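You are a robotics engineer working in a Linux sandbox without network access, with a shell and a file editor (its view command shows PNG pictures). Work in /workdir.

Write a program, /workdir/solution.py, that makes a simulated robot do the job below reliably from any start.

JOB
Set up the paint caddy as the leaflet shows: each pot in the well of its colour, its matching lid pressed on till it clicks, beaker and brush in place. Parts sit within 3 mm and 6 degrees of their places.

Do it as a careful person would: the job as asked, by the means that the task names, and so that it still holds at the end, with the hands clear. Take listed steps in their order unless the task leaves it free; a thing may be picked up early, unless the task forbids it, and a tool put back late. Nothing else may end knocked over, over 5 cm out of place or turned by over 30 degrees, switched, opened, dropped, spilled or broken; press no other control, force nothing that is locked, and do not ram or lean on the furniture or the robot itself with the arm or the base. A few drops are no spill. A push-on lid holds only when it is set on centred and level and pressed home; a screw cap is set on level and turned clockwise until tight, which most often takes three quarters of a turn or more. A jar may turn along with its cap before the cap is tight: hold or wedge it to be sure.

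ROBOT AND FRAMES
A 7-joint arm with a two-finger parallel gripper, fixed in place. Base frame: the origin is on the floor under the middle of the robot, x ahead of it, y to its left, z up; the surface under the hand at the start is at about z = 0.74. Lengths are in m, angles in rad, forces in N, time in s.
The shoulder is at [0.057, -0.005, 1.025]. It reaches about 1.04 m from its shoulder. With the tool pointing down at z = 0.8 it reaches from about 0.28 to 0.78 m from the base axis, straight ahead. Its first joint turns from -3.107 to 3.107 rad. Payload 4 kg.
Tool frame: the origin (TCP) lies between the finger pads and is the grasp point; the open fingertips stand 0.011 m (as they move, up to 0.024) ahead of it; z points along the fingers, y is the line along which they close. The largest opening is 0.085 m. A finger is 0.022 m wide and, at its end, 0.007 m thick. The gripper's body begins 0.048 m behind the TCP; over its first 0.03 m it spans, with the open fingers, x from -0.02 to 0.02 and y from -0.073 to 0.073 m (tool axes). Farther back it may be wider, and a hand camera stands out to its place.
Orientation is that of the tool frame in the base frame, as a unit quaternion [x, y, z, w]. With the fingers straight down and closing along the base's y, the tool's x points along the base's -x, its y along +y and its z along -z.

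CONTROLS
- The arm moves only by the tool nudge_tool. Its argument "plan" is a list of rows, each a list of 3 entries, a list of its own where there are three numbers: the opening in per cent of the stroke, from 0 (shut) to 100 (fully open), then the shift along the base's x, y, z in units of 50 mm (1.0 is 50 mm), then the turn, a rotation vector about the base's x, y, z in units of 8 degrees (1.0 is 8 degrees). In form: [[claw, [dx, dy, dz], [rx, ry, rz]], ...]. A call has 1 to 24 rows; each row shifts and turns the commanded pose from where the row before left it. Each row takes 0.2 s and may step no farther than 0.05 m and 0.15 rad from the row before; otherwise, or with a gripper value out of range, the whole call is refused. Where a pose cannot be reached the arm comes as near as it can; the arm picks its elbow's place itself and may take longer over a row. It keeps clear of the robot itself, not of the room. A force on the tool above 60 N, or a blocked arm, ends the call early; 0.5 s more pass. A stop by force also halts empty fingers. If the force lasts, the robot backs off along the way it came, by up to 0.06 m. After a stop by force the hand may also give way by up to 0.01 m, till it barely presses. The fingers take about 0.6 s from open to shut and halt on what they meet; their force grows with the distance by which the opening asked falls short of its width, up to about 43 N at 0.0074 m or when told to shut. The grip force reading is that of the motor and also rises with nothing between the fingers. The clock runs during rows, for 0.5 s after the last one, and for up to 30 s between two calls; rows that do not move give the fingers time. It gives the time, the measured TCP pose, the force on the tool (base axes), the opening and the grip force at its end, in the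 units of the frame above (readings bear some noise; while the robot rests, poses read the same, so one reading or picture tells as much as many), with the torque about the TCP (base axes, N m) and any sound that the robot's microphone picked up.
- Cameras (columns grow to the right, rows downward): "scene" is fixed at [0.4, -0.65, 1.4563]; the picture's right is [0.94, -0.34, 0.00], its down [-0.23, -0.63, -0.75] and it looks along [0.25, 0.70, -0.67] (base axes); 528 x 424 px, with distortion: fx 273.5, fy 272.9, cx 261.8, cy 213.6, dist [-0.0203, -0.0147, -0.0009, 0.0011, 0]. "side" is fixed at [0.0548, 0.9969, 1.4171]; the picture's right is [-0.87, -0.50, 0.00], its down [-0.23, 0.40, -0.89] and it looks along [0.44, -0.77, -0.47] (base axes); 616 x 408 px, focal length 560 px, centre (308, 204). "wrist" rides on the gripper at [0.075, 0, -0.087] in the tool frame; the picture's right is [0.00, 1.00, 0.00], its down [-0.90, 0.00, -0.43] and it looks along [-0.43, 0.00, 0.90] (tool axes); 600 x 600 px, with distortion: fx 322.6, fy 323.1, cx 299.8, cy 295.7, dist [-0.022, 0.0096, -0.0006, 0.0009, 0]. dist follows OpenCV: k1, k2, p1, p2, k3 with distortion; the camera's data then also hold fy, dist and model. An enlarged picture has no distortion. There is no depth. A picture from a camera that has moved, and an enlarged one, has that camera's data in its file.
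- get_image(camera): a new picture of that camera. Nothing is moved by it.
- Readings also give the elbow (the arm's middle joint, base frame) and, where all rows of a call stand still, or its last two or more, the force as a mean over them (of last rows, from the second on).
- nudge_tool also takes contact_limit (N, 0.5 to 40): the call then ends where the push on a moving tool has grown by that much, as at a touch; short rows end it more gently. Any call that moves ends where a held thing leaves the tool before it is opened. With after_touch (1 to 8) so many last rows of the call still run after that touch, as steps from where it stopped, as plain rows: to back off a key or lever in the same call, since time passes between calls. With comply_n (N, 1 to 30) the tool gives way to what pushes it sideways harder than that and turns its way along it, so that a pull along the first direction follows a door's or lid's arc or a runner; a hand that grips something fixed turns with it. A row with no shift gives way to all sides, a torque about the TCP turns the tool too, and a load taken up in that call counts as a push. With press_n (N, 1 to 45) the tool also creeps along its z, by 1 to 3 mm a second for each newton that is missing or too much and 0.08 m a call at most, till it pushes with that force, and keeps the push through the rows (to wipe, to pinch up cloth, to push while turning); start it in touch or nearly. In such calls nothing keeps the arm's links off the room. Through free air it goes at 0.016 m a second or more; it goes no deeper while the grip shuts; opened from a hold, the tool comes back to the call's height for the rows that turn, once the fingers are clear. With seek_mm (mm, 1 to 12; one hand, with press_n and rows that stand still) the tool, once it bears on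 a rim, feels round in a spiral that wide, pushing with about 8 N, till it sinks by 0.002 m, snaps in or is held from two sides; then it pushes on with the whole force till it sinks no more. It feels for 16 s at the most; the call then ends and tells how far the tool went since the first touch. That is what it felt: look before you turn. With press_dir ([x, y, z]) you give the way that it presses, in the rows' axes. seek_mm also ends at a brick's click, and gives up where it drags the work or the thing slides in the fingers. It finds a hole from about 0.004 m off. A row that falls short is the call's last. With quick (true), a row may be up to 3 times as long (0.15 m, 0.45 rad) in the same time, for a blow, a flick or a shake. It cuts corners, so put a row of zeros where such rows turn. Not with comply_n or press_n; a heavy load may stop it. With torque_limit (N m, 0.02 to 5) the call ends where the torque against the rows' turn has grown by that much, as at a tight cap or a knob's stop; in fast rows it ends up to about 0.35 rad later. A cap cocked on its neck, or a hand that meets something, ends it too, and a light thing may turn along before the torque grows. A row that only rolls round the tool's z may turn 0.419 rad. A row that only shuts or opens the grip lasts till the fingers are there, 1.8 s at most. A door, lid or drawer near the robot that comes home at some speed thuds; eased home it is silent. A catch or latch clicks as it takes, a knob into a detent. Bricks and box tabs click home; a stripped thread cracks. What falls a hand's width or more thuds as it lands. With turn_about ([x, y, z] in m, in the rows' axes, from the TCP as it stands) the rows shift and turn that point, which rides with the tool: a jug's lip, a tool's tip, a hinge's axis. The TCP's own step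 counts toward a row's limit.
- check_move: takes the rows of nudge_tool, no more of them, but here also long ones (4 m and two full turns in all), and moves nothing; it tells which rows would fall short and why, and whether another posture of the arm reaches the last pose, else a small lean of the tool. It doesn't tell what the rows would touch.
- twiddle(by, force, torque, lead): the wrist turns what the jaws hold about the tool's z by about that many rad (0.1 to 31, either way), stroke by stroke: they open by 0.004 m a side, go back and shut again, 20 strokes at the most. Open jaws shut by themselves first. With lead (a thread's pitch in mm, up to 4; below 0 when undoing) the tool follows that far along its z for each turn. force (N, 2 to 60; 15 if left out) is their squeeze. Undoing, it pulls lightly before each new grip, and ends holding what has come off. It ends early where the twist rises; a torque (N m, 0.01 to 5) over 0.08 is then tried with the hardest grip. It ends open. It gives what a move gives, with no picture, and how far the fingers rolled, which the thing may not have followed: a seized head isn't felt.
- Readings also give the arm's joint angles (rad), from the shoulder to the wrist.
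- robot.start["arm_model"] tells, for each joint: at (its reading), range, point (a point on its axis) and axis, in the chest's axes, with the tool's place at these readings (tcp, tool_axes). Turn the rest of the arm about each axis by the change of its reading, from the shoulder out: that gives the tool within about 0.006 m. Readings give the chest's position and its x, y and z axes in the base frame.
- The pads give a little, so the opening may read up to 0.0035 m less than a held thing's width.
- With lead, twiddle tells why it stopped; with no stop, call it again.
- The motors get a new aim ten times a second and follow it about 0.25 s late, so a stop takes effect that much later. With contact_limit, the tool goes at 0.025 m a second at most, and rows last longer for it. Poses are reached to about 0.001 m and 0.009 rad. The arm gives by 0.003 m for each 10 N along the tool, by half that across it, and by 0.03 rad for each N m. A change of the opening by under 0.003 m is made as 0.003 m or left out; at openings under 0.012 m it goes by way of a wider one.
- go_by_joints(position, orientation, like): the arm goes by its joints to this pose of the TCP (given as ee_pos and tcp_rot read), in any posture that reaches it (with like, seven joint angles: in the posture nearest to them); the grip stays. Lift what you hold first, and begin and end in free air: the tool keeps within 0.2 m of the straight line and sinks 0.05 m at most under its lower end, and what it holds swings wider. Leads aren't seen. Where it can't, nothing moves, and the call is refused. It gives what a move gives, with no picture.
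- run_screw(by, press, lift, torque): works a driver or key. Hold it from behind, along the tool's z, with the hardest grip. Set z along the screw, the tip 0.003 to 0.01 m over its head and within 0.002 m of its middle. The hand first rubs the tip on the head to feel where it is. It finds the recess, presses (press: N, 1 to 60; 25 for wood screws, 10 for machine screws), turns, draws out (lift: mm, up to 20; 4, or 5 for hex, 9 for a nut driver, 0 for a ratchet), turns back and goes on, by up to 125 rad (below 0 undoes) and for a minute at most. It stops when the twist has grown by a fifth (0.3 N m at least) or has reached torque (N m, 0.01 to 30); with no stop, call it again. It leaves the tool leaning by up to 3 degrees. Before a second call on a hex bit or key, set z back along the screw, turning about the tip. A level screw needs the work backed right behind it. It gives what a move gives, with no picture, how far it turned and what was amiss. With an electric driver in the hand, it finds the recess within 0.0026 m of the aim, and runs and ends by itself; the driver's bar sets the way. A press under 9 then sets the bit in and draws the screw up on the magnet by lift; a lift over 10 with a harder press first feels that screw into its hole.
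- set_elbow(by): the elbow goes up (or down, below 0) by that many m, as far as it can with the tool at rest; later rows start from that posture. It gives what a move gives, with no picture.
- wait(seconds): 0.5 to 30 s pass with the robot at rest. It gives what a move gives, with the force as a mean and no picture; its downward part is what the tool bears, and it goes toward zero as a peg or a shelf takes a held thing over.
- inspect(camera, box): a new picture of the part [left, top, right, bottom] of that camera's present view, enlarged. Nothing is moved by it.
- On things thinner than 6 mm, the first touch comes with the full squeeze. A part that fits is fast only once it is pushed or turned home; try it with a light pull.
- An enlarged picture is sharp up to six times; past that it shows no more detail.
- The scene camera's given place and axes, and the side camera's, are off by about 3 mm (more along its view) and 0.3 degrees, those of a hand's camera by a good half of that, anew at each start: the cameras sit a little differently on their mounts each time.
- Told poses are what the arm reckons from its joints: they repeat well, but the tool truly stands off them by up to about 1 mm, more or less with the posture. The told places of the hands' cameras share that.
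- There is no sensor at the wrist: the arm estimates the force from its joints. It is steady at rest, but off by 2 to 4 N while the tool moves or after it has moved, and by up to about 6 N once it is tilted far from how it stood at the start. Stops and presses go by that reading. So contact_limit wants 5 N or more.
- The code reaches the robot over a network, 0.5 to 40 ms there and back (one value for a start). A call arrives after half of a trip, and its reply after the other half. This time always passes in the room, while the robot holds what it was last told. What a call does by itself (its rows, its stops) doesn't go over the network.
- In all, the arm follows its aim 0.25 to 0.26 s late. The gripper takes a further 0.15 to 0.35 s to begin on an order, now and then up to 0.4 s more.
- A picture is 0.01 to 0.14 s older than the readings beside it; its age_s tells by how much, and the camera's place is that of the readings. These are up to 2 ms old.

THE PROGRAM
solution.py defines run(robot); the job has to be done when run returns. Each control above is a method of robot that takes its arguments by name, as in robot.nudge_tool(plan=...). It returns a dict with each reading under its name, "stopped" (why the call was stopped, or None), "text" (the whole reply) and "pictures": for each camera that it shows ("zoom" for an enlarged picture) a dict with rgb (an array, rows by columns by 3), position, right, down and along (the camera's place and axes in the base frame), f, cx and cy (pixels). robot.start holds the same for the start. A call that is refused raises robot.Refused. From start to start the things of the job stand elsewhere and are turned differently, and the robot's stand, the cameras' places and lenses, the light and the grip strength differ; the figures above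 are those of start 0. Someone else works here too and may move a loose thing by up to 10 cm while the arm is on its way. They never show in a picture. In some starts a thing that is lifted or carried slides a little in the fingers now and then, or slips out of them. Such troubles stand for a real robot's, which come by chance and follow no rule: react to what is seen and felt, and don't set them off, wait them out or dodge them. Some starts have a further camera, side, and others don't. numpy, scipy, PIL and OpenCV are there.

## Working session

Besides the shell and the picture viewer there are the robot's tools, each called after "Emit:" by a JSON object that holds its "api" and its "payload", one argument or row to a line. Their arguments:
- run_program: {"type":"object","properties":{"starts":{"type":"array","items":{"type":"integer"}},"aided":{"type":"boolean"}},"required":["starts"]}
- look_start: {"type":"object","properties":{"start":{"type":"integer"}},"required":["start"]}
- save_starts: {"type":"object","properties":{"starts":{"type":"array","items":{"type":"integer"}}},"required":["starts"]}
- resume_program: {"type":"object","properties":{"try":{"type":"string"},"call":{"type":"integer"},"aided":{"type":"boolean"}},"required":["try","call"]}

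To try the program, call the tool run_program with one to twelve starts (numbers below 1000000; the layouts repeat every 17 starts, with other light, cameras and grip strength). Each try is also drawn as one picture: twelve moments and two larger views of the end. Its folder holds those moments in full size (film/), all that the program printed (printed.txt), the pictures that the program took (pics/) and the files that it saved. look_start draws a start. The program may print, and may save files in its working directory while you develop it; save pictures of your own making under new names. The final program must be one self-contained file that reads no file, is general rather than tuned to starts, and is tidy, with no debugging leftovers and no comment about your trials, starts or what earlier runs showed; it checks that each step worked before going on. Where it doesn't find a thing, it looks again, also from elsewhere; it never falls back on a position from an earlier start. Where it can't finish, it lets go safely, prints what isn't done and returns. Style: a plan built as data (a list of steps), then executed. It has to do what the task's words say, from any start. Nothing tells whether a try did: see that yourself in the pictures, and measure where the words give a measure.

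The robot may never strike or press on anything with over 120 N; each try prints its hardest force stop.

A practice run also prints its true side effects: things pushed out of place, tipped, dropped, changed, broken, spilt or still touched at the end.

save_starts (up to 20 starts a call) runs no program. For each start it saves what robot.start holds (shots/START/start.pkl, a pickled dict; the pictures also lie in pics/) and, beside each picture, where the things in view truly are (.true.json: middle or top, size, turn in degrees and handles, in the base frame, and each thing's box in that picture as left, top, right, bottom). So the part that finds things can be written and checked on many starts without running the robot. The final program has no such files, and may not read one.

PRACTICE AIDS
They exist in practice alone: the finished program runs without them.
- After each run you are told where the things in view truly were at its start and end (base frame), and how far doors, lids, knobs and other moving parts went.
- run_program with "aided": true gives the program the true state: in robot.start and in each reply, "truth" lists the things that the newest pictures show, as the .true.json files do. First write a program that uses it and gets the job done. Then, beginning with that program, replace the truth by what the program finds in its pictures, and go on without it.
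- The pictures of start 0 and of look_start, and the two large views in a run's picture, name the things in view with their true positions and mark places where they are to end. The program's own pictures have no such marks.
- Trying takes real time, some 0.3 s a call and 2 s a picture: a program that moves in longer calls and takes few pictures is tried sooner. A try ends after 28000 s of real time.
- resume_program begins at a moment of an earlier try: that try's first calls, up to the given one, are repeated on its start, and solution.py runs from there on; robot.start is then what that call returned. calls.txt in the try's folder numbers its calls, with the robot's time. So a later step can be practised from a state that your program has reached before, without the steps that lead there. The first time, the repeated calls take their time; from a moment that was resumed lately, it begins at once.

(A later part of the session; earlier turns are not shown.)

```bash
cd /workdir; cat parts/d_scene.py; sed -n 305,392p parts/b_vision.py
```

```text
# --------------------------------------------------------------------------
# What is known of the table, and poses that fit in with it
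# --------------------------------------------------------------------------

HOVER = 0.085
SPARE = 0.014
SEAT_PITCH, MOST_PITCH = (-0.5, 0.7), np.array([-0.78, 1.0])
ON_ITS_SIDE = np.radians(92)
WHOLE_TABLE = (-0.2, -0.95), (1.0, 0.95)


class Scene:
    """The caddy, the leaflet, and the parts: loose ones in base axes, placed ones in the caddy's."""

    def __init__(self):
        self.caddy = None
        self.sheet = None
        self.loose = {}
        self.placed = {}
        self.last_seen = {}
        self.table_spots = []

    def lose(self, name, point):
        self.loose.pop(name, None)
        self.placed.pop(name, None)
        self.last_seen[name] = np.array([*point[:2], TABLE + 0.015])

    def things(self, but=""):
        placed = {name: self.caddy.carried(thing) for name, thing in self.placed.items()}
        return [thing for name, thing in {**self.loose, **placed}.items() if name != but]

    def caddy_distance(self, points):
        local = self.caddy.local(points)
        boxes = [((0, 0), CADDY_HALF, CADDY_TOP)] + [(place, (0.004, 0.011), CRADLE_TOP) for place in CRADLES]
        return np.min([gap(*(np.abs(local[:, :2] - place) - half).T, local[:, 2] - top)
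                       for place, half, top in boxes], 0)

    def sheet_distance(self, points):
        if self.sheet is None:
            return np.ones(len(points))
        back, side, height = (self.sheet.local(points) - TABLE * UP).T
        face = (height * SHEET_LEAN - back * SHEET_HEIGHT) / np.hypot(SHEET_LEAN, SHEET_HEIGHT)
        return gap(face, back - STAND_DEPTH, np.abs(side) - SHEET_WIDTH / 2, height - SHEET_HEIGHT) - 0.012

    def clearances(self, points, but=""):
        """The least distance of the points from each obstacle."""
        middle = points.mean(0)
        near = [thing for thing in self.things(but) if norm((thing.centre - middle)[:2]) < 0.25]
        solids = [self.caddy_distance, self.sheet_distance] + [thing.distance for thing in near]
        return np.array([distance(points).min() for distance in solids] + [points[:, 2].min() - TABLE])

    def carry_height(self):
        """A height at which anything passes over all that stands on the table."""
        tops = [thing.centre[2] + thing.half_height for thing in self.things()]
        return max([TABLE + SHAPES["beaker"].length] + tops) + 0.016

    def caddy_blocks(self):
        body = corners(*np.outer(CADDY_HALF, (-1, 1)), (TABLE, CADDY_TOP))
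        return [self.caddy.world(body)] + [self.caddy.carried(thing).hull() for thing in self.placed.values()]

    def update(self, views, plan, parts, least=FAIR):
        """Note where the views show any of these parts on the table."""
        hidden = self.caddy_blocks()
        for kind in ("beaker", "pot", "brush", "lid"):
            views, hidden = [view.without(hidden) for view in views], []
            wanted = [part for part in parts if part.kind == kind]
            found = [thing for thing in (find_things(views, plan, kind) if wanted else [])
                     if self.sheet_distance(thing.centre[None])[0] > -0.005]
            if not found:
                continue
            merits = np.array([[merit(thing, part.paint) for thing in found] for part in wanted])
            for row, column in zip(*linear_sum_assignment(np.maximum(merits, least), maximize=True)):
                thing = replace(found[column], paint=wanted[row].paint)
                if merits[row, column] > least and self.believable(thing, views):
                    self.loose[thing.name] = thing
                    hidden.append(thing.hull())

    def believable(self, thing, views):
        """A sighting that isn't clear counts only if no other part is known there, and its old place is in view."""
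        old = self.loose.get(thing.name)
        taken = any(other.distance(thing.centre) < 0 for other in self.things(but=thing.name))
        return merit(thing, thing.paint) > CLEAR or not taken and (old is None or bool(views_of(views, old)))

    def update_fallen(self, views, plan, part):
        """Note where the views show a part that may lie anyhow."""
        known = [thing for thing in self.things() if merit(examine(views, thing), thing.paint) > CLEAR]
        for thing in find_fallen(views, plan, part, known):
            if self.could_rest(thing):
                self.loose[thing.name] = thing
                return

    def could_rest(self, thing):
        """Whether a part in this pose is inside nothing else, and borne by something."""
        on_table = abs(thing.bottom - TABLE) < 0.001 and (thing.plumb or abs(thing.axis[2]) < 0.01)
        core = thing.centre + np.array([[-1], [0], [1]]) * (thing.shape.length / 2 - 0.006) * thing.axis
        inside = [other.distance(core).min() for other in self.things(but=thing.name)]
        return (thing.bottom > TABLE - 0.004 and min([*self.clearances(core[1:2], thing.name), *inside]) > -0.003
                and (on_table or self.clearances(thing.hull(), thing.name)[:-1].min() < 0.006))

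    def roomy_spots(self, name):
        """The places on the table with the most room round them, within easy reach."""
        def worth(spot):
            room = self.clearances(spot[None], name)[:-1].min()
            return min(room, 0.14) - 0.3 * abs(norm((spot - SHOULDER)[:2]) - 0.5)

        return sorted(self.table_spots, key=worth, reverse=True)[:6]


def grip_pose(thing, yaw, pitch, roll=0.0):
    """The pose that has a part between the pads, with the fingertips just clear of what is under it."""
    pose = Pose(thing.centre, yaw, pitch, roll)
    span = pose.relative(thing).span()
    on_edge = np.array([-0.008 * np.sin(pitch), 0, fingertip(span)])
    depth = thing.grip - (PAD_HALF - abs(on_edge[0])) * abs(np.sin(pitch)) - (span / 2 + 0.011) * abs(np.sin(roll))
    return pose.shifted(-pose.rotation @ (on_edge + Pose(thing.centre, yaw, pitch).rotation.T @ UP * depth))


def by_ends(held):
    return abs(held.axis @ Y) > 0.7


def resting_pitch(held):
    """The hand's pitch at which a held part stands upright, or lies level if it can't or mustn't stand."""
    forward, _, down = held.axis
    if by_ends(held):
        return 0.0
    return np.arctan(down / forward) if held.kind == "brush" else np.arctan2(forward, -down)


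def seat_pose(held, goal, yaw):
    """The pose that puts a held part, given in tool axes, at its goal.

    The yaw counts only for a part that is to stand; the brush sets its own.
    """
    pitch = resting_pitch(held)
    if not goal.plumb:
        yaw = heading(goal.axis) - heading(Pose(goal.centre, 0.0, pitch).rotation @ held.axis)
    pose = Pose(goal.centre, yaw, pitch)
    return pose.shifted(-pose.rotation @ held.centre)


def strain(scene, pose, thing):
    """How awkward it is to take or leave a part in this pose; infinite if it can't be done."""
    way = [pose, pose.back(0.03), pose.back(HOVER), pose.raised(0.03), pose.raised(HOVER + 0.015)]
    reach = min(station.reach for station in way)
    if reach < 0:
        return np.inf
    hand = hand_points(round(pose.relative(thing).span() + SPARE, 3))
    room = scene.clearances(np.vstack([station.world(hand) for station in way]), thing.name)
    if room.min() < 0.0005:
        return np.inf
    straight_wrist = max(0, 1 - pose.posture[1] / 0.9)
    return (12 * np.sum(np.maximum(0, 1 - room / 0.016)**2) + 4 * max(0, 1 - reach / 0.05)**2 + 6 * straight_wrist**2
            + 0.3 * pose.twist**2 + 3 * pose.pitch**2 + 4 * abs(pose.pitch) + 20 * abs(pose.roll))


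def least_strain(scene, poses, thing):
    return min(((strain(scene, pose, thing), pose) for pose in poses), key=lambda pair: pair[0])


def free_yaws(point):
    return heading(point - SHOULDER) + np.radians(np.arange(-135, 136, 15))


def best_seat(scene, held, goal):
    """The strain and pose for seating a held part; the strain is infinite if it needs another grip."""
    if by_ends(held) or not SEAT_PITCH[0] < resting_pitch(held) < SEAT_PITCH[1]:
        return np.inf, None
    yaws = free_yaws(goal.centre) if goal.plumb else [0.0]
    return least_strain(scene, [seat_pose(held, goal, yaw) for yaw in yaws], goal)


def best_rest(scene, held, goal):
    """The strain, the pose and the part for setting it down on the table, upright or else on its side."""
    options, wanted = [], resting_pitch(held)
    if abs(wanted - np.clip(wanted, *MOST_PITCH)) > 1.0:
        wanted -= np.sign(wanted) * ON_ITS_SIDE
    for spot in scene.roomy_spots(held.name):
        for share in (1.0, 0.8, 0.6):
            pitch = np.clip(wanted, *share * MOST_PITCH)
            for yaw in free_yaws(spot)[::2]:
                pose = Pose(spot, yaw, pitch)
                part = replace(pose.carried(held), centre=spot).on(TABLE)
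                pose = pose.shifted(part.centre - pose.world(held.centre))
                if scene.clearances(np.vstack([part.hull(), part.centre]), part.name)[:-1].min() > 0.015:
                    cost = strain(scene, pose, part) + 30 * abs(pitch - wanted)
                    options.append((cost + awkward_lie(part, goal), pose, part))
    return min(options, key=lambda option: option[0], default=(np.inf, None, None))


def awkward_lie(part, goal):
    """A cost for a lying part's heading: best is as at its goal, or else not away from the robot."""
    own, wanted = (wrap(heading(thing.axis) - heading(thing.centre - SHOULDER)) for thing in (part, goal))
    if goal.plumb:
        return 10 * norm(part.axis[:2]) * max(0.0, np.cos(own))
    return 3 * abs(abs(own) - abs(wanted))


def grip_choices(scene, thing):
    """Yield (strain, pose) of the best grip for each way the part can sit in the hand."""
    pitches = [0, 7, 14, -7, 21, -14, 28, 35, -25]
    if thing.kind != "brush" and thing.axis[2] < 0.98:
        pitches += [-33, -42, 45, 55]
    for pitch in np.radians(pitches):
        if thing.plumb:
            yield least_strain(scene, [grip_pose(thing, yaw, pitch) for yaw in free_yaws(thing.centre)], thing)
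            continue
        for end in (heading(thing.axis), heading(-thing.axis)):
            options = []
            for skew in (0.0, -0.2, 0.2) + (-0.4, 0.4) * (thing.kind != "lid"):
                rolls = (0.0,) if skew else (0.0, -0.08, 0.08, -0.16, 0.16)
                cost, pose = least_strain(scene, [grip_pose(thing, end + skew, pitch, r) for r in rolls], thing)
                options.append((cost + 15 * abs(skew), pose))
            yield min(options, key=lambda pair: pair[0])
            if thing.kind != "brush" and abs(thing.axis[2]) < 0.3:
                yield least_strain(scene, [grip_pose(thing, end + np.pi / 2, pitch)], thing)


def gripped(pose, thing):
    """A part in tool axes, once the closing pads have centred and squared it."""
    held = pose.relative(thing)
    return replace(held, centre=held.centre * [1, 0, 1], axis=unit(held.axis * (Y if by_ends(held) else X + UP)))


def best_grip(scene, thing, goal):
    """The easiest grip from which the goal is in reach, or else the one that best rights the part."""
    best, choice = np.inf, None
    for cost, pose in grip_choices(scene, thing):
        if cost < best:
            held = gripped(pose, thing)
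            pitch = resting_pitch(held)
            tilt_left = 2.0 if by_ends(held) else abs(pitch - np.clip(pitch, *MOST_PITCH))
            cost += min(best_seat(scene, held, goal)[0], 200 + 60 * tilt_left)
        if cost < best:
            best, choice = cost, pose
    if choice is None:
        raise Setback(f"there is no way to grip the {thing.name}")
    return choice


def viewpoint(scene, target, distance, twist=0.0, pitch=0.15):
    """A pose in reach from which the camera has the target in sight, above the fingers."""
    pose = Pose(target, heading(target - SHOULDER) + twist, pitch)
    pose = pose.shifted(-pose.rotation @ (CAMERA + distance * np.array([-0.2, 0, 0.98])))
    easy = Pose.of_polar(0.48, *pose.polar[1:])
    for option in swing(pose, easy, np.linspace(0, 1, 21)):
        if option.reach > 0.01 and scene.sheet_distance(option.world(hand_points(STROKE))).min() > 0.02:
            return option
    return easy
            total[(slice(None), *part)] += answers
            weights[part] += weight
        return None if total is None else total / np.maximum(weights, 0.8)

    def peaks(self, answer, least, spacing, count):
        size = int(spacing / self.cell) * 2 + 1
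        rows, columns = np.nonzero((answer >= cv2.dilate(answer, np.ones((size, size)))) & (answer > least))
        order = np.argsort(-answer[rows, columns])[:count]
        return [(rows[k], columns[k]) for k in order]

    def bars(self, answer, yaws, length, inside, outside):
        """The best contrast between two sets of strips at each cell, and its yaw.

        Strips are (offset to the left of the yaw, half width).
        """
        size = int(0.55 * length / self.cell) + 2
        y, x = np.mgrid[-size:size + 1, -size:size + 1] * self.cell
        best, best_yaw = np.full(answer.shape, -1.0, np.float32), np.zeros(answer.shape)
        for yaw in yaws:
            along, left = x * np.cos(yaw) + y * np.sin(yaw), y * np.cos(yaw) - x * np.sin(yaw)
            plus, minus = (sum((np.abs(along) < length / 2) & (np.abs(left - offset) < half)
                               for offset, half in strips) for strips in (inside, outside))
            contrast = cv2.filter2D(answer, -1, (plus / plus.sum() - minus / minus.sum()).astype(np.float32))
            best_yaw[contrast > best] = yaw
            best = np.maximum(best, contrast)
        return best, best_yaw

    def lookup(self, answer, points):
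        cells = (points[..., :2] - self.low) / self.cell
        flat = cv2.remap(answer, cells.reshape(len(cells), -1, 2).astype(np.float32), None, cv2.INTER_LINEAR)
        return flat.reshape(points.shape[:-1])


def edge_field(image, shown):
    """Edge direction as a doubled angle, with a strength that saturates at 1."""
    dx = cv2.Sobel(image, cv2.CV_32F, 1, 0, scale=0.125)
    dy = cv2.Sobel(image, cv2.CV_32F, 0, 1, scale=0.125)
    xx, yy, xy = (dx * dx).sum(-1), (dy * dy).sum(-1), (dx * dy).sum(-1)
    gain = shown / (xx + yy + (3 + image.mean(-1) / 30)**2)
    return (xx - yy) * gain, 2 * xy * gain


def ring_kernel(radius):
    """A thin ring of unit sum, and the angle of each of its cells."""
    size = int(radius / Plan.CELL) + 2
    y, x = np.mgrid[-size:size + 1, -size:size + 1]
    ring = np.maximum(0, 1 - np.abs(np.hypot(x, y) - radius / Plan.CELL))
    return (ring / ring.sum()).astype(np.float32), np.arctan2(y, x).astype(np.float32)


def round_edges(*radii):
    """A response to circular edges of the given radii."""
    def respond(image, shown):
        cosine, sine = edge_field(image, shown)
        answers = []
        for radius in radii:
            ring, angle = ring_kernel(radius)
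            answers.append(cv2.filter2D(cosine, -1, ring * np.cos(2 * angle))
                           + cv2.filter2D(sine, -1, ring * np.sin(2 * angle)))
        return np.array(answers), cv2.filter2D(shown, -1, ring)
    return respond


def white_rims(image, shown):
    """A response to the white neck of an open pot."""
    blue = image[..., 2]
    ridge = blue - cv2.morphologyEx(blue, cv2.MORPH_OPEN, cv2.getStructuringElement(cv2.MORPH_ELLIPSE, (9, 9)))
    ridge = shown * ridge**2 / (ridge**2 + 30**2)
    ring = ring_kernel(0.0152)[0]
    answer = cv2.filter2D(ridge, -1, ring) - cv2.filter2D(ridge, -1, ring_kernel(0.006)[0]) / 2
    return answer[None], cv2.filter2D(shown, -1, ring)


def find_caddy(views, plan):
    """The likeliest place of the caddy's pattern of rings and holes, or None."""
    answers = plan.fuse(views, CADDY_TOP, round_edges(WELL_RADIUS, RECESS_RADIUS, RING_RADIUS))
    if answers is None:
        return None
    wells = cv2.dilate((answers[0] + answers[2]) / 2, np.ones((3, 3)))
    recess = cv2.dilate(answers[1], np.ones((3, 3)))
    yaws = np.radians(np.arange(0, 360, 1.5))
    pattern = np.array([[*place, 0] for place in WELLS + [RECESS]])
    pattern = np.einsum("yij,pj->ypi", turn(yaws[:, None] * UP), pattern)[..., :2]
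    guesses = []
    for cell in plan.peaks(wells, 0.15, 0.02, 10):
        for anchor in range(len(WELLS)):
            origins = plan.grid[cell] - pattern[:, anchor]
            places = origins[:, None] + pattern
```

```bash
cd /workdir; cat parts/e_job.py
```

```text
# --------------------------------------------------------------------------
# The job
# --------------------------------------------------------------------------

@dataclass
class Step:
    """Put one part at its goal, given in the caddy's axes; needs names a part that must be in place."""
    goal: Thing
    needs: str = ""

    @property
    def name(self):
        return self.goal.name


def make_plan(paints):
    """The leaflet's order: pots, then lids, each back row first; then beaker and brush."""
    def standing(kind, place, floor, paint=""):
        return Thing(kind, np.array([*place, floor + SHAPES[kind].length / 2]), paint=paint)

    wells = list(zip(WELLS, paints))
    return ([Step(standing("pot", well, CADDY_TOP - WELL_DEPTH, paint)) for well, paint in wells]
            + [Step(standing("lid", well, LID_SEAT, paint), f"{paint} pot") for well, paint in wells]
            + [Step(standing("beaker", RECESS, CADDY_TOP - RECESS_DEPTH)),
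               Step(Thing("brush", np.array([*np.mean(CRADLES, 0), BRUSH_REST]), X))])


class Job:
    """Carries out steps with the arm, and keeps the scene up to date."""

    def __init__(self, robot):
        self.arm = Arm(robot)
        self.scene = Scene()
        self.plan = []
        self.held = None
        self.clicked = set()

    # Getting about ---------------------------------------------------------

    def travel(self, target):
        """Go to a pose, by way of the plain posture if the empty arm has strayed from it."""
        if self.held is None and self.arm.tangled:
            self.untangle()
        self.cross(target)

    def cross(self, target):
        """Go up, across above everything and round the leaflet, then down."""
        arm, scene = self.arm, self.scene
        load = hand_points(STROKE) if self.held is None else np.vstack([hand_points(STROKE), self.held.hull()])

        def lack(pose):
            return max(0.0, scene.carry_height() - pose.world(load)[:, 2].min())

        def room(inset):
            poses = swing(start, stop, np.linspace(0.1, 0.9, 9), inset)
            return min(0.03, *(min(scene.sheet_distance(p.world(load)).min(), 3 * p.reach) for p in poses))

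        start, stop = arm.pose.raised(lack(arm.pose)), target.raised(lack(target))
        sag = max(map(lack, swing(start, stop, np.linspace(0, 1, 7))))
        start, stop = start.raised(sag), stop.raised(sag)
        if start.position[2] > arm.pose.position[2] + 0.004:
            arm.move(start)
        arm.move(stop, inset=max((0.0, 0.04, 0.08, -0.04, 0.13, 0.2), key=room))
        if stop.position[2] > target.position[2] + 0.001:
            arm.move(target)

    def untangle(self):
        """Bring the arm back into its plain posture, high over the table."""
        pose = self.arm.pose
        for stop in (pose.raised(0.05), Pose.of_polar(0.48, pose.bearing, 1.05, pose.twist, pose.pitch / 2)):
            with suppress(Setback):
                self.cross(stop)
        self.arm.unwind(Pose.of_polar(0.46, pose.bearing, 1.08, 0.0, 0.1))

    def look(self):
        """A picture with the hand, and what it holds, masked."""
        view = self.arm.past_hand(self.arm.look())
        return view if self.held is None else view.without([self.arm.pose.world(self.held.hull())])

    def look_at(self, target, distance, twist=0.0):
        pitch = 0.15 if self.held is None else np.clip(self.arm.pose.pitch, -0.2, 0.4)
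        self.travel(viewpoint(self.scene, target, distance, twist, pitch))
        return self.look()

    def look_round(self, target, again):
        """Three pictures of a place from different sides, and from other sides for each value of again."""
        outward = heading(target - SHOULDER)
        return [self.look_at(target - 0.09 * level(outward + side), 0.25, 0.6 * side)
                for side in ((-1.25, 0.0, 1.25), (2.1, 0.5, -2.1))[again]]

    # Finding things --------------------------------------------------------

    def fan(self, again):
        """Pictures of the whole table, from other places for each value of again."""
        radius, height, pitch = ((0.52, 1.13, 0.36), (0.44, 1.08, 0.2), (0.60, 1.13, 0.5))[again % 3]
        bearings = np.radians(np.arange(-75, 76, 30) if again == 0 else np.arange(-100, 101, 25))
        views = []
        for bearing in bearings[::-1] if self.arm.pose.bearing > 0 else bearings:
            pose = Pose.of_polar(radius, bearing, height, 0.0, pitch)
            if self.scene.caddy is not None:
                self.travel(pose)
            elif views:
                self.arm.move(pose)
            else:
                self.arm.unwind(pose)
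            views.append(self.look())
        return views

    def survey(self):
        """Find the caddy, the leaflet and the parts, and build the plan."""
        arm, scene = self.arm, self.scene
        arm.grip(STROKE)
        for again in range(4):
            views = self.fan(again)
            caddy = find_caddy(views, Plan(*WHOLE_TABLE))
            if caddy is None or caddy.score < 0.3:
                continue
            gain = white_balance(views, caddy)
            arm.colour_gain = arm.colour_gain * gain
            views = [view.balanced(gain) for view in views]
            scene.caddy, scene.sheet = caddy, find_sheet(views) or scene.sheet
            paints = self.calibrate()
            if paints:
                self.plan = make_plan(paints)
                views = [view.corrected(arm.mount_error) for view in views]
                scene.update(views, Plan(*WHOLE_TABLE), self.wanted(), FAINT)
                scene.table_spots = [(a.centre + b.centre) / 2 * [1, 1, 0] + (TABLE + 0.02) * UP
                                     for a, b in combinations_with_replacement(scene.loose.values(), 2)]
                return
        raise Setback("the caddy can't be found")

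    def calibrate(self):
        """Learn how the camera sits from three views of the caddy. Returns the wells' paints, or None."""
        scene, views, caddies = self.scene, [], []
        for twist in (-1.3, 0.0, 1.3):
            views.append(self.look_at(scene.caddy.world(CADDY_TOP * UP), 0.25, twist))
            if not self.track_caddy(views[-1]):
                return None
            caddies.append(scene.caddy)
        error, discord = fit_mount(views, caddies)
        if discord > 2:
            return None
        self.arm.mount_error = self.arm.mount_error + error
        views = [view.corrected(error) for view in views]
        scene.caddy = fit_caddy(views, scene.caddy)
        return read_rings(views, scene.caddy)

    def track_caddy(self, view):
        """Measure the caddy anew. Returns False if the picture doesn't show it."""
        scene = self.scene
        caddy = fit_caddy([view.without(scene.caddy_blocks()[1:])], scene.caddy)
        if caddy.score < 0.55:
            found = find_caddy([view], Plan.around(scene.caddy.position, 0.3))
            if found is not None:
                hidden = [found.carried(thing).hull() for thing in scene.placed.values()]
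                caddy = fit_caddy([view.without(hidden)], found)
        if caddy.score >= 0.55:
            scene.caddy = caddy
        return caddy.score >= 0.55

    def seek_caddy(self):
        for twist in (0.0, 1.0, -1.0):
            if self.track_caddy(self.look_at(self.scene.caddy.world(CADDY_TOP * UP), 0.33, twist)):
                return
        raise Setback("the caddy is out of sight")

    def wanted(self):
        """The parts that are neither in place nor in the hand."""
        return [step.goal for step in self.plan
                if step.name not in self.scene.placed and (self.held is None or step.name != self.held.name)]

    def sight(self, thing):
        """Look at a part and its neighbours from here. Returns the part, or None if it has gone."""
        scene, view = self.scene, self.look()
        in_front = [other.hull() for other in scene.things(but=thing.name)
                    if norm(other.centre - view.eye) < norm(thing.centre - view.eye)]
        seen = max((examine([view.without(hidden)], thing) for hidden in ([], in_front)),
                   key=lambda sighting: merit(sighting, thing.paint))
        if merit(seen, thing.paint) > FAIR:
            scene.loose[thing.name] = seen
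            others = [part for part in self.wanted() if part.name != thing.name]
            scene.update([view.without([seen.hull()])], Plan.around(thing.centre, 0.13), others)
        else:
            scene.lose(thing.name, thing.centre)
            scene.update([view], Plan.around(thing.centre, 0.18), self.wanted())
        return scene.loose.get(thing.name)

    def search(self, part):
        """Look for a part round where it was last seen, then all over the table."""
        scene, last_seen = self.scene, self.scene.last_seen.get(part.name)
        self.arm.grip(STROKE)
        for again in range(2 if last_seen is None else 0, 4):
            if again < 2:
                views, plan = self.look_round(last_seen, again), Plan.around(last_seen, 0.25)
            else:
                views, plan = self.fan(again - 1), Plan(*WHOLE_TABLE)
            scene.update(views, plan, self.wanted())
            if part.name not in scene.loose:
                scene.update_fallen(views, plan, part)
            if part.name not in scene.loose and again == 3:
                scene.update(views, plan, [part], FAINT)
            if part.name in scene.loose:
                return
        raise NotFound(f"the {part.name} can't be found")

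    # Picking ---------------------------------------------------------------

    def approach(self, step):
        """Bring the open fingers just over a part. Returns the part and the pose that grips it."""
        arm, scene = self.arm, self.scene
        for _ in range(4):
            if step.name not in scene.loose:
                break
            thing = scene.loose[step.name]
            grip = best_grip(scene, thing, scene.caddy.carried(step.goal))
            planned = strain(scene, grip, thing)
            span = grip.relative(thing).span()
            arm.claw = 100 * (span + SPARE) / STROKE
            self.travel(grip.back(HOVER))
            for looks in range(4):
                seen = self.sight(thing)
                if seen is None or norm(seen.centre - thing.centre) > 0.012 or seen.axis @ thing.axis < 0.98:
                    break
                steady = looks > 0 and norm(seen.centre - thing.centre) < 0.003
                swivel = 0.0 if thing.plumb else wrap(heading(seen.axis) - heading(thing.axis))
                thing, grip = seen, grip_pose(seen, grip.yaw + swivel, grip.pitch, grip.roll)
                if strain(scene, grip, thing) > planned + 4:
                    break
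                if steady:
                    return thing, grip
                depth = fingertip(span) - grip.local(thing.hull())[:, 2].min()
                arm.move(grip.back(min(depth + 0.014, 0.055)))
        raise Setback(f"the {step.name} isn't where it was seen")

    def pick(self, step):
        arm = self.arm
        thing, grip = self.approach(step)
        arm.feel(grip, pace=0.005)
        if norm(arm.pose.position - grip.position) > 0.0035:
            arm.move(grip.back(HOVER))
            self.scene.lose(step.name, thing.centre)
            raise Setback(f"the fingers stopped short of the {step.name}")
        arm.grip(0.0)
        self.held = gripped(arm.pose, thing)
        self.scene.lose(step.name, thing.centre)
        if abs(arm.width - self.held.span()) > 0.004:
            self.let_go()
            raise Setback(f"the fingers missed the {step.name}")

    def let_go(self):
        """Open round the held part and draw back to where the camera sees it."""
        span, self.held = self.held.span(), None
        self.arm.grip(max(span, self.arm.width) + SPARE - 0.003)
        self.arm.move(self.arm.pose.back(HOVER))

    # Placing ---------------------------------------------------------------

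    def measure_held(self, view):
        """See how the part sits in the fingers now, since it may have slid."""
        seen = fit_held(view, self.arm.pose, self.held)
        if seen.score < 0.35 or self.arm.width < seen.span() / 2:
            raise Setback(f"the {seen.name} doesn't show in the fingers")
        self.held = seen

    def line_up(self, step):
        """Bring the held part just over its place. Returns the pose that seats it."""
        arm, scene = self.arm, self.scene
        goal = step.goal
        if step.needs:
            goal = replace(goal, centre=np.array([*scene.placed[step.needs].centre[:2], goal.centre[2]]))
        seat = None
        for _ in range(8):
            if seat is None:
                cost, seat = best_seat(scene, self.held, scene.caddy.carried(goal))
                if np.isinf(cost):
                    return None
                self.travel(seat.raised(max(0.04, scene.carry_height() - goal.bottom)))
            view = arm.look()
            self.measure_held(view)
            if not self.track_caddy(arm.past_hand(view).without([arm.pose.world(self.held.hull())])):
                self.seek_caddy()
                seat = None
                continue
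            old, seat = seat, seat_pose(self.held, scene.caddy.carried(goal), seat.yaw)
            ready = seat.raised(goal.shape.entry + 0.007)
            if norm(seat.position - old.position) > 0.02:
                seat = None
            elif norm(ready.position - arm.pose.position) < 0.0035:
                return seat
            elif norm((ready.position - arm.pose.position)[:2]) > 0.004:
                arm.move(ready.at_height(max(ready.position[2], arm.pose.position[2])), ready)
            else:
                arm.move(ready)
        raise Setback(f"the {step.name} can't be lined up")

    def lower(self, seat, entry):
        """Lower a part into its place, mending the aim on the way. Returns how far short it stopped."""
        arm, touches = self.arm, 0
        for height in (entry + 0.004, entry + 0.001, entry - 0.005, -0.002, -0.002):
            stop = seat.raised(height).shifted((arm.pose.position - seat.position) * [0.45, 0.45, 0])
            touches += arm.feel(stop, limit=7.0, pace=0.002 if height > 0 else 0.003)
            short = arm.pose.position[2] - seat.position[2]
            if arm.clicked or touches == 2 or short < (0.004 if touches else 0.001):
                break
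        return short

    def press(self, most, run_up=0.0):
        """Push straight down in short steps till a lid clicks, then ease off. Returns whether it did.

        A run-up through free air goes on into the push without a halt, so that the lid is driven right home.
        """
        arm = self.arm
        aim, rest = arm.pose.raised(-run_up), arm.push
        arm.clicked = False
        if run_up:
            arm.send([(-0.003 * UP, np.zeros(3))] * round((run_up + 0.012) / 0.003))
        while not arm.clicked and arm.push - rest < most and aim.position[2] - arm.pose.position[2] < 0.005:
            shift, spin = arm.pose.step_to(aim)
            if arm.send([(0.7 * shift * [1, 1, 0] - 0.003 * UP, 0.7 * spin)]):
                break
        for _ in range(4):
            if arm.push - rest > 3:
                shift, spin = arm.pose.step_to(aim)
                arm.send([((shift * [1, 1, 0] + (arm.push - rest) / 1800 * UP) / 2, spin / 2)] * 2)
        return arm.clicked

    def press_with_fingertips(self, step):
        """Press a lid that sits on its pot with the shut fingers, till it clicks."""
        arm, scene = self.arm, self.scene
        lid = scene.caddy.carried(scene.placed[step.name])
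        top = lid.centre + lid.half_height * UP
        poses = [Pose(top, yaw, pitch).back(fingertip(0.0)) for pitch in (0.0, 0.15, -0.15, 0.3)
                 for yaw in free_yaws(top)]
        pose = least_strain(scene, poses, lid)[1]
        arm.grip(0.0)
        self.travel(pose.raised(0.012))
        if self.press(32.0, run_up=arm.pose.position[2] - pose.position[2]):
            self.clicked.add(step.name)
        arm.move(pose.back(HOVER))
        arm.grip(STROKE)
        if not self.check(step, self.look()):
            raise Setback(f"the {step.name} isn't seen in its place")
        if step.name not in self.clicked:
            raise Setback(f"the {step.name} didn't click")

    def put_aside(self, step):
        """Set the held part down on the table, so that it can be gripped anew."""
        scene = self.scene
        cost, pose, part = best_rest(scene, self.held, scene.caddy.carried(step.goal))
        if np.isinf(cost):
            raise Setback(f"there is no room to set the {step.name} down")
        self.travel(pose.raised(0.025))
        self.arm.feel(pose.raised(-0.005), limit=7.0, pace=0.003)
        if abs(pose.pitch - resting_pitch(self.held)) < 0.01:
            scene.loose[step.name] = part
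        else:
            scene.lose(step.name, part.centre)
        self.let_go()

    def place(self, step):
        arm = self.arm
        seat = self.line_up(step)
        if seat is None:
            self.put_aside(step)
            raise Setback(f"the {step.name} needs another grip")
        arm.clicked = False
        if self.lower(seat, step.goal.shape.entry) > step.goal.shape.play and not arm.clicked:
            arm.move(seat.raised(step.goal.shape.entry + 0.02))
            raise Setback(f"the {step.name} caught on an edge")
        if step.needs and (arm.clicked or self.press(26.0)):
            self.clicked.add(step.name)
        self.scene.loose[step.name] = self.scene.caddy.carried(step.goal)
        self.let_go()
        if not self.check(step, self.look()):
            raise Setback(f"the {step.name} isn't seen in its place")

    def check(self, step, *views):
        """See whether any of the views shows a part in its place, and file it as placed or as lost."""
        scene = self.scene
        for view in views:
            self.track_caddy(view.without([scene.caddy.carried(step.goal).hull()]))
            goal = scene.caddy.carried(step.goal)
            seen = examine([view], goal, reaches=(0.003, 0.002, 0.001))
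            if (merit(seen, goal.paint) > 0.3 and norm(seen.centre - goal.centre) < 0.0025
                    and angle_between(seen.axis, goal.axis) < np.radians(4)):
                scene.loose.pop(step.name, None)
                scene.placed[step.name] = scene.caddy.relative(seen)
                return True
        scene.lose(step.name, goal.centre)
        return False

    # Steps -----------------------------------------------------------------

    def done(self, step):
        return step.name in self.scene.placed and (not step.needs or step.name in self.clicked)

    def advance(self, step):
        """Take a step on from wherever it stands."""
        scene = self.scene
        if self.held is None and step.name not in scene.placed:
            if step.name not in scene.loose and not self.is_home(step):
                self.search(step.goal)
            if not self.is_home(step):
                self.clicked.discard(step.name)
                self.pick(step)
        if self.held is not None:
            self.place(step)
        if not self.done(step):
            self.press_with_fingertips(step)

    def is_home(self, step):
        """Whether a part that was last seen at its place proves to be in it."""
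        scene = self.scene
        goal, thing = scene.caddy.carried(step.goal), scene.loose.get(step.name)
        where = scene.last_seen.get(step.name) if thing is None else thing.centre
        if step.name not in scene.placed and where is not None and norm((where - goal.centre)[:2]) < 0.008:
            if not self.check(step, *[self.look_at(goal.centre, 0.2, twist) for twist in (0.0, 1.0)]) and thing:
                scene.loose[step.name] = thing
        return step.name in scene.placed

    def carry_out(self, step):
        """Do one step, with fresh attempts after setbacks."""
        failures_in_hand = 0
        for _ in range(8):
            try:
                if failures_in_hand and self.arm.tangled:
                    self.untangle()
                if failures_in_hand >= 2:
                    failures_in_hand = 0
                    self.put_aside(step)
                self.advance(step)
                return
            except (Setback, self.arm.robot.Refused) as setback:
                print(f"Setback: {setback}")
                self.check_grip()
                failures_in_hand = 0 if self.held is None else failures_in_hand + 1
                if isinstance(setback, NotFound):
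                    return
        if self.held is not None:
            self.put_aside(step)

    def check_grip(self):
        """Feel whether the held part is still there; if not, it will lie somewhere under the hand."""
        if self.held is not None:
            self.arm.wait(3)
            if self.arm.width < self.held.span() / 2:
                self.scene.lose(self.held.name, self.arm.pose.position)
                self.held = None

    def review(self):
        """Look the caddy over, and strike off the parts that are no longer in their places."""
        scene = self.scene
        self.arm.grip(STROKE)
        self.seek_caddy()
        views = [self.look_at(scene.caddy.world(CADDY_TOP * UP), 0.22, twist) for twist in (-1.0, 1.0)]
        covered = {step.needs for step in self.plan if step.name in scene.placed}
        for step in self.plan:
            if step.name in scene.placed and step.name not in covered:
                self.check(step, *views)

    def work(self):
        """Build the plan and run it, and once more for whatever the review finds amiss."""
        self.survey()
        for _ in range(2):
            for step in self.plan:
                if not self.done(step) and (not step.needs or step.needs in self.scene.placed):
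                    self.carry_out(step)
            self.review()
            if all(map(self.done, self.plan)):
                return

    def stand_clear(self):
        """Set down anything that is still held, and lift the hand away."""
        arm = self.arm
        if self.held is not None:
            arm.feel(arm.pose.raised(TABLE - arm.pose.carried(self.held).bottom), limit=7.0)
            self.let_go()
        arm.move(arm.pose.at_height(max(1.0, arm.pose.position[2])))


def run(robot):
    job = Job(robot)
    for stage in (job.work, job.stand_clear):
        try:
            stage()
        except (Setback, robot.Refused) as setback:
            print(f"Setback: {setback}")
    undone = [step.name for step in job.plan if not job.done(step)] if job.plan else ["the whole job"]
    print("Not done: " + ", ".join(undone) if undone else "The caddy is set up.")
```

```bash
cd /workdir; cat parts/z_dev.py; cat parts/drop.txt; cat ev.py; cat lg.sh; cat t27.py; cat t29.py; cat replay.py; ls runs | tail -30
```

```text
# ---- dev logging ----
import time as _time, json as _json, traceback as _tb
np.set_printoptions(precision=1, suppress=True, linewidth=200)
_LOG = []
_S = {'n': 0, 't': 0.0, 'truth': {}}
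def _log(*a):
    with open('log.txt', 'a') as f:
        f.write(f"[{_S['n']:3d} {_S['t']:6.1f}] " + ' '.join(str(x) for x in a) + '\n')
class _Proxy:
    def __init__(s, r):
        s._r = r; s.start = r.start; s.Refused = r.Refused
    def __getattr__(s, name):
        f = getattr(s._r, name)
        def call(**kw):
            _S['n'] += 1
            try:
                r = f(**kw)
            except s._r.Refused as e:
                _log('REFUSED', name, e); raise
            for t in r.get('truth') or []:
                _S['truth'][t['name']] = t
            if 'ee_pos' in r:
                _S['t'] = r.get('time', 0)
                _log(' ', name[:5], len(kw.get('plan', [])), 'G' if 'contact_limit' in kw else '', 'p', 1000 * np.array(r['ee_pos']), 'F', np.array(r['contact_force']),
                     f"w {1000*r['gripper_width']:.1f} g {r['gripper_force']:.0f}", 'q', np.array(r['joint angles']), r.get('heard') or '', ('STOP ' + r['stopped'][:110]) if r['stopped'] else '')
            return r
        return call
def _wrap(owner, name, after=None, before=None):
    f = owner[name] if isinstance(owner, dict) else getattr(owner, name)
    def g(*a, **k):
        if before: before(*a, **k)
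        r = f(*a, **k)
        if after: after(r, *a, **k)
        return r
    if isinstance(owner, dict): owner[name] = g
    else: setattr(owner, name, g)
def _th(t):
    return 'None' if t is None else f"{t.name} c {1000*t.centre} ax {np.degrees(t.axis)} sc {t.score:.2f}" + ('' if t.colour is None else f" merit {merit(t, t.paint):.2f}")
def _po(p):
    return 'None' if p is None else f"{1000*p.position} tw {np.degrees(p.twist):.0f} pi {np.degrees(p.pitch):.1f} ro {np.degrees(p.roll):.1f} reach {1000*p.reach:.0f}"
def _cad(c):
    return f"{1000*c.position} yaw {np.degrees(c.yaw):.2f} sc {c.score:.2f}"
import pickle as _pickle
def _dump(r, arm):
    j = _S.get('job')
    with open('looks.pkl', 'ab') as f:
        d = lambda t: None if t is None else dict(vars(t))
        fr = lambda c: None if c is None else (c.x, c.y, c.yaw, c.lift)
        _pickle.dump(dict(n=_S['n'], eye=r.eye, axes=r.axes, pose=(arm.pose.position, arm.pose.yaw, arm.pose.pitch, arm.pose.roll), width=arm.width, step=_S.get('step'),
            caller=[f.name for f in _tb.extract_stack() if f.name in ('sight', 'line_up', 'place', 'pick', 'search', 'survey', 'review', 'is_home', 'press_with_fingertips')],
            held=d(j.held), gain=arm.colour_gain, caddy=fr(j.scene.caddy), sheet=fr(j.scene.sheet), loose={k: d(t) for k, t in j.scene.loose.items()}, placed={k: d(t) for k, t in j.scene.placed.items()}), f)
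_wrap(Arm, 'look', after=_dump)
_wrap(Job, 'survey', before=lambda j: _S.update(job=j))
_wrap(Job, 'carry_out', before=lambda j, s: _S.update(step=s.name))
_wrap(Job, 'carry_out', before=lambda j, s: _log('=== STEP', s.name))
_wrap(Job, 'sight', after=lambda r, j, t: _log('sight', _th(r)))
_wrap(Job, 'measure_held', after=lambda r, j, v: _log('held ', _th(j.held)), before=lambda j, v: _log('held0', _th(j.held)))
_wrap(Job, 'track_caddy', after=lambda r, j, v: _log('caddy', r, _cad(j.scene.caddy)))
_wrap(Job, 'line_up', after=lambda r, j, s: _log('seat', _po(r)))
_wrap(Job, 'approach', after=lambda r, j, s: _log('grip', _po(r[1])))
_wrap(Job, 'lower', after=lambda r, *a: _log('lower short', round(1000 * r, 1)))
_wrap(Job, 'press', after=lambda r, *a, **k: _log('press', r))
_wrap(Job, 'check', after=lambda r, j, s, *a: _log('check', r, s.name, (1000 * (j.scene.placed[s.name].centre - s.goal.centre), round(float(j.scene.placed[s.name].score), 2)) if s.name in j.scene.placed else ''))
_wrap(Job, 'survey', after=lambda r, j: _log('survey', 1000 * j.arm.mount_error, 'sheet', j.scene.sheet, '\n   ' + '\n   '.join(_th(t) for t in j.scene.loose.values())))
_wrap(Job, 'search', before=lambda j, p: _log('SEARCH', p.name, j.scene.last_seen.get(p.name)), after=lambda r, j, p: _log('FOUND', _th(j.scene.loose[p.name])))
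_wrap(globals(), 'find_fallen', after=lambda r, v, pl, p, k: _log('fallen', len(r), *['\n      ' + _th(t) + ' rest %d' % _S['job'].scene.could_rest(t) for k, t in enumerate(r) if all(norm(t.centre - u.centre) > 0.002 or t.axis @ u.axis < 0.98 for u in r[:k])][:5]))
_wrap(globals(), 'best_rest', after=lambda r, *a: _log('rest', round(float(r[0]), 1), _po(r[1]), _th(r[2])))
_wrap(Job, 'untangle', before=lambda j: _log('UNTANGLE'))
_wrap(Job, 'put_aside', before=lambda j, *a: _log('ASIDE'))
_wrap(globals(), 'fit_mount', after=lambda r, *a: _log('mount', 1000 * r[0], round(r[1], 2)))
_wrap(globals(), 'best_grip', after=lambda r, sc, t, g: _log('best_grip', _po(r), 'strain', round(float(strain(sc, r, t)), 1)))
_wrap(globals(), 'best_seat', after=lambda r, *a: None)
_print = print
def print(*a):
    _log('PRINT', *a)
    if not str(a[0]).startswith('Setback'): _print(*[str(x)[:140] for x in a])
    else: _S['sb'] = _S.get('sb', 0) + 1
_run = run
def run(robot):
    t0 = _time.time()
    try:
        _run(_Proxy(robot))
    except Exception:
        _log(_tb.format_exc()); _print(_tb.format_exc()[-600:])
    _print(f"setbacks {_S.get('sb', 0)} calls {_S['n']} robot time {_S['t']:.0f} real {_time.time()-t0:.0f}")

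_rng = np.random.default_rng(SEED)
_dropped = set()
_place = Job.place
def _drop_place(j, step):
    if step.name not in _dropped:
        _dropped.add(step.name)
        _rng = np.random.default_rng([SEED, len(_dropped), int(1e4 * abs(j.scene.caddy.y))])
        if _rng.random() < CHANCE[step.goal.kind]:
            a, c = j.arm, j.scene.caddy
            start, goal = a.pose.position, c.world(step.goal.centre)
            share = _rng.uniform(0, 1) ** 1.3
            p = start + share * (goal - start)
            pitch = a.pose.pitch + (_rng.uniform(0.3, 1.0) if _rng.random() < TILT else 0)
            pose = Pose(p, heading(p - SHOULDER), min(pitch, 1.0)).at_height(0.865)
            if pose.reach < 0.01 or j.scene.sheet_distance(pose.world(hand_points(STROKE))).min() < 0.01:
                pose = replace(a.pose, position=pose.position) if share < 0.1 else Pose(pose.position, heading(p - SHOULDER), 0.2)
            j.travel(pose)
            _log('DROP', step.name, _po(a.pose))
            a.claw = 100.0
            d = unit((goal - start) * [1, 1, 0]) * 0.012 * (share > 0.15)
            a.send([(d, np.zeros(3))] * 3)
            a.grip(0.0)
            raise Setback('dev drop')
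    return _place(j, step)
Job.place = _drop_place
import re,sys
run=sys.argv[1]; only=sys.argv[2:]; step=''; out=[]
def flush():
    if out and len(out)>1 and (not only or any(o in step for o in only)):
        r=[];
        for e in out[1:]:
            k=e.split(' ',1)[1]
            if r and r[-1][1]==k: r[-1][2]+=1
            else: r.append([e.split(' ')[0],k,1])
        print(out[0],'; '.join(f'{n} {k}'+(f' x{c}' if c>1 else '') for n,k,c in r)[:int(900 if only else 520)])
for l in open('runs/'+run+'/log.txt'):
    m=re.match(r'\[ *(\d+) +[\d.]+\] (.*)',l)
    if not m: continue
    n,t=m.groups()
    if t.startswith('=== STEP'): flush(); step=t[9:]; out=['## '+step+':']
    elif t.startswith('DROP'): out.append(n+' DROP')
    elif t.startswith('FOUND'):
        k=re.search(r'c \[(.*?)\] ax \[(.*?)\].*merit (\S+)',t); c=[round(float(x)) for x in k.group(1).split()]; out.append(f'{n} FOUND {c[0]},{c[1]},{c[2]} az{float(k.group(2).split()[2])/57.3:.2f} m{k.group(3)}')
    elif t.startswith('PRINT Setback') and 'dev drop' not in t: out.append(n+' '+t[15:].replace('the '+step,'').replace('the ','').strip()[:34])
    elif t.startswith('REFUSED') or 'Traceback' in t: out.append(n+' '+t[:80])
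flush()
#!/bin/bash
# lg.sh RUN from to
awk -v a=$2 -v b=$3 '{n=substr($0,2,4)+0; if (substr($0,1,1)=="[" && n>=a && n<=b) print}' runs/$1/log.txt | sed -e 's/ q \[[^]]*\]//' -e 's/^\[ *\([0-9]*\) *[0-9.]*\]/\1/' -e 's/STOP stopped in row [0-9]*: the force on the tool changed.*/TOUCH/' | tr -s ' ' | cut -c1-130
from replay import *
# usage: run n name...  (overlay of the loose thing of the current step, refitted)
ims=[]
a=sys.argv[1:]
for run,n in zip(a[::2],a[1::2]):
    r=replay('runs/'+run,lambda d:d['n']==int(n))[int(n)]; v=masked(r).balanced(r.gain); t=r.scene.loose[r.step]; e=examine([v],t)
    print(run,n,round(float(e.score),2),e.colour,round(float(merit(e,e.paint)),2),[round(float(mismatch(e.colour,p)),1) for p in PAINTS] if e.colour is not None else '')
    ims.append(crop(v,[e],t.centre,0.04,380))
while len(ims)%4: ims.append(np.zeros_like(ims[0]))
cv2.imwrite('/tmp/m.png',np.vstack([np.hstack(ims[k:k+4]) for k in range(0,len(ims),4)]))
from replay import *
# review looks: merits of all placed parts
ims=[]
for run in sys.argv[1:]:
    R=replay(run,lambda d:d['caller'][-1:]==['review']); ns=sorted(R)[-2:]; out=[]
    for n in ns:
        r=R[n]; v=masked(r).balanced(r.gain); sc=r.scene; o=[]
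        c=fit_caddy([v.without(sc.caddy_blocks()[1:])],sc.caddy)
        for name,t in sc.placed.items():
            if t.kind=='pot' and f'{t.paint} lid' in sc.placed: continue
            g=c.carried(t); e=examine([v],g,reaches=(0.003,0.002,0.001)); m=merit(e,e.paint)
            o.append(f'{name[:4]}{m:.2f}/{e.score:.2f}')
            if m<0.42: ims.append(crop(v,[e],g.centre,0.04,250)); o[-1]+='*'+str(None if e.colour is None else e.colour.astype(int))
        print(run[5:],' '.join(o))
while len(ims)%6: ims.append(np.zeros_like(ims[0]))
if ims: cv2.imwrite('/tmp/m.png',np.vstack([np.hstack(ims[k:k+6]) for k in range(0,len(ims),6)]))
from dev import *
import re, pickle
vec=lambda s:np.array([float(x) for x in s.split()])
class Rec: pass
def old_replay(run):
    log=open(run+'/log.txt').read()
    ns=[int(l.split()[0]) for l in open(run+'/calls.txt') if 'get_image' in l]
    out={}
    for n,f in zip(ns,sorted(glob.glob(run+'/pics/*_wrist.png'))[1:]):
        r=Rec(); r.n=n; r.file=f; p=load(f); R=turn(np.array([0.4,-0.9,-3.3])/1000)@camera_pose(p)[1]@CAMERA_AXES.T
        r.pose=Pose.of({'ee_pos':vec(re.findall(r'\[ *%d [^\n]* p \[(.*?)\]'%(n-1),log)[0])/1000,'tcp_rot':Rotation.from_matrix(R).as_quat()}); r.view=View(p,r.pose)
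        r.width=float(re.findall(r'\[ *%d [^\n]* w ([0-9.]+)'%(n-1),log)[0])/1000
        r.held=r.seen=None
        for m in re.finditer(r'\[ *%d +[0-9.]+\] (held0|sight) (?:(\w+) )?(pot|lid|beaker|brush) c \[(.*?)\] ax \[(.*?)\]'%n,log):
            t=Thing(m.group(3),vec(m.group(4))/1000,unit(vec(m.group(5))),m.group(2) or '')
            setattr(r,'held' if m.group(1)=='held0' else 'seen',t)
        out[n]=r
    return out
def replay(run,want=lambda d:True):
    f=open(run+'/looks.pkl','rb'); out={}
    for png in sorted(glob.glob(run+'/pics/*_wrist.png'),key=lambda f:int(os.path.basename(f).split('_')[0]))[1:]:
        try: d=pickle.load(f)
        except EOFError: break
        if not want(d): continue
        r=Rec(); r.__dict__.update(d); r.file=png; r.view=told_view(load(png)); r.view.eye,r.view.axes=d['eye'],d['axes']; r.pose=Pose(*d['pose'])
        T=lambda t:None if t is None else Thing(**t)
        r.held=T(d['held']); r.scene=Scene(); r.scene.caddy=d['caddy'] and Frame(*d['caddy']); r.scene.sheet=d['sheet'] and Frame(*d['sheet'])
        r.scene.loose={k:T(t) for k,t in d['loose'].items()}; r.scene.placed={k:T(t) for k,t in d['placed'].items()}
        out[r.n]=r
    return out
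def masked(r): return r.view.without([r.pose.world(b) for b in finger_blocks(r.width)+[PALM]],0.0015)
def crop(v,things,centre,half=0.032,size=300):
    h=int(half*v.pixels_per_metre(centre)); u=v.project(centre).astype(int).clip(0,599); k=max(1,int(np.ceil(size/(2*h))))
    im=show(v,[thing_outline(t,v.eye) for t in things],k); im=cv2.copyMakeBorder(im,h*k,h*k,h*k,h*k,0)
    return cv2.resize(im[u[1]*k:(u[1]+2*h)*k,u[0]*k:(u[0]+2*h)*k],(size,size),interpolation=cv2.INTER_AREA)
def gain_of(run):
    fan=[masked(r) for r in replay(run,lambda d:d['caller'][-1:]==['survey']).values()]
    c=next(r.scene.caddy for r in replay(run,lambda d:d['caller'][-1:]==['sight'] and d['n']<40).values())
    return white_balance(fan[:6],c)
010_start15
010_start16
010_start5
010_start6
010_start7
010_start8
010_start9
011_start5
012_start5
016_start0
016_start6
016_start9
017_start0
017_start6
018_start22
018_start24
018_start25
018_start28
018_start30
018_start32
019_start28
020_start28
021_start36
021_start43
021_start46
021_start49
022_start44
022_start48
022_start53
022_start60
```

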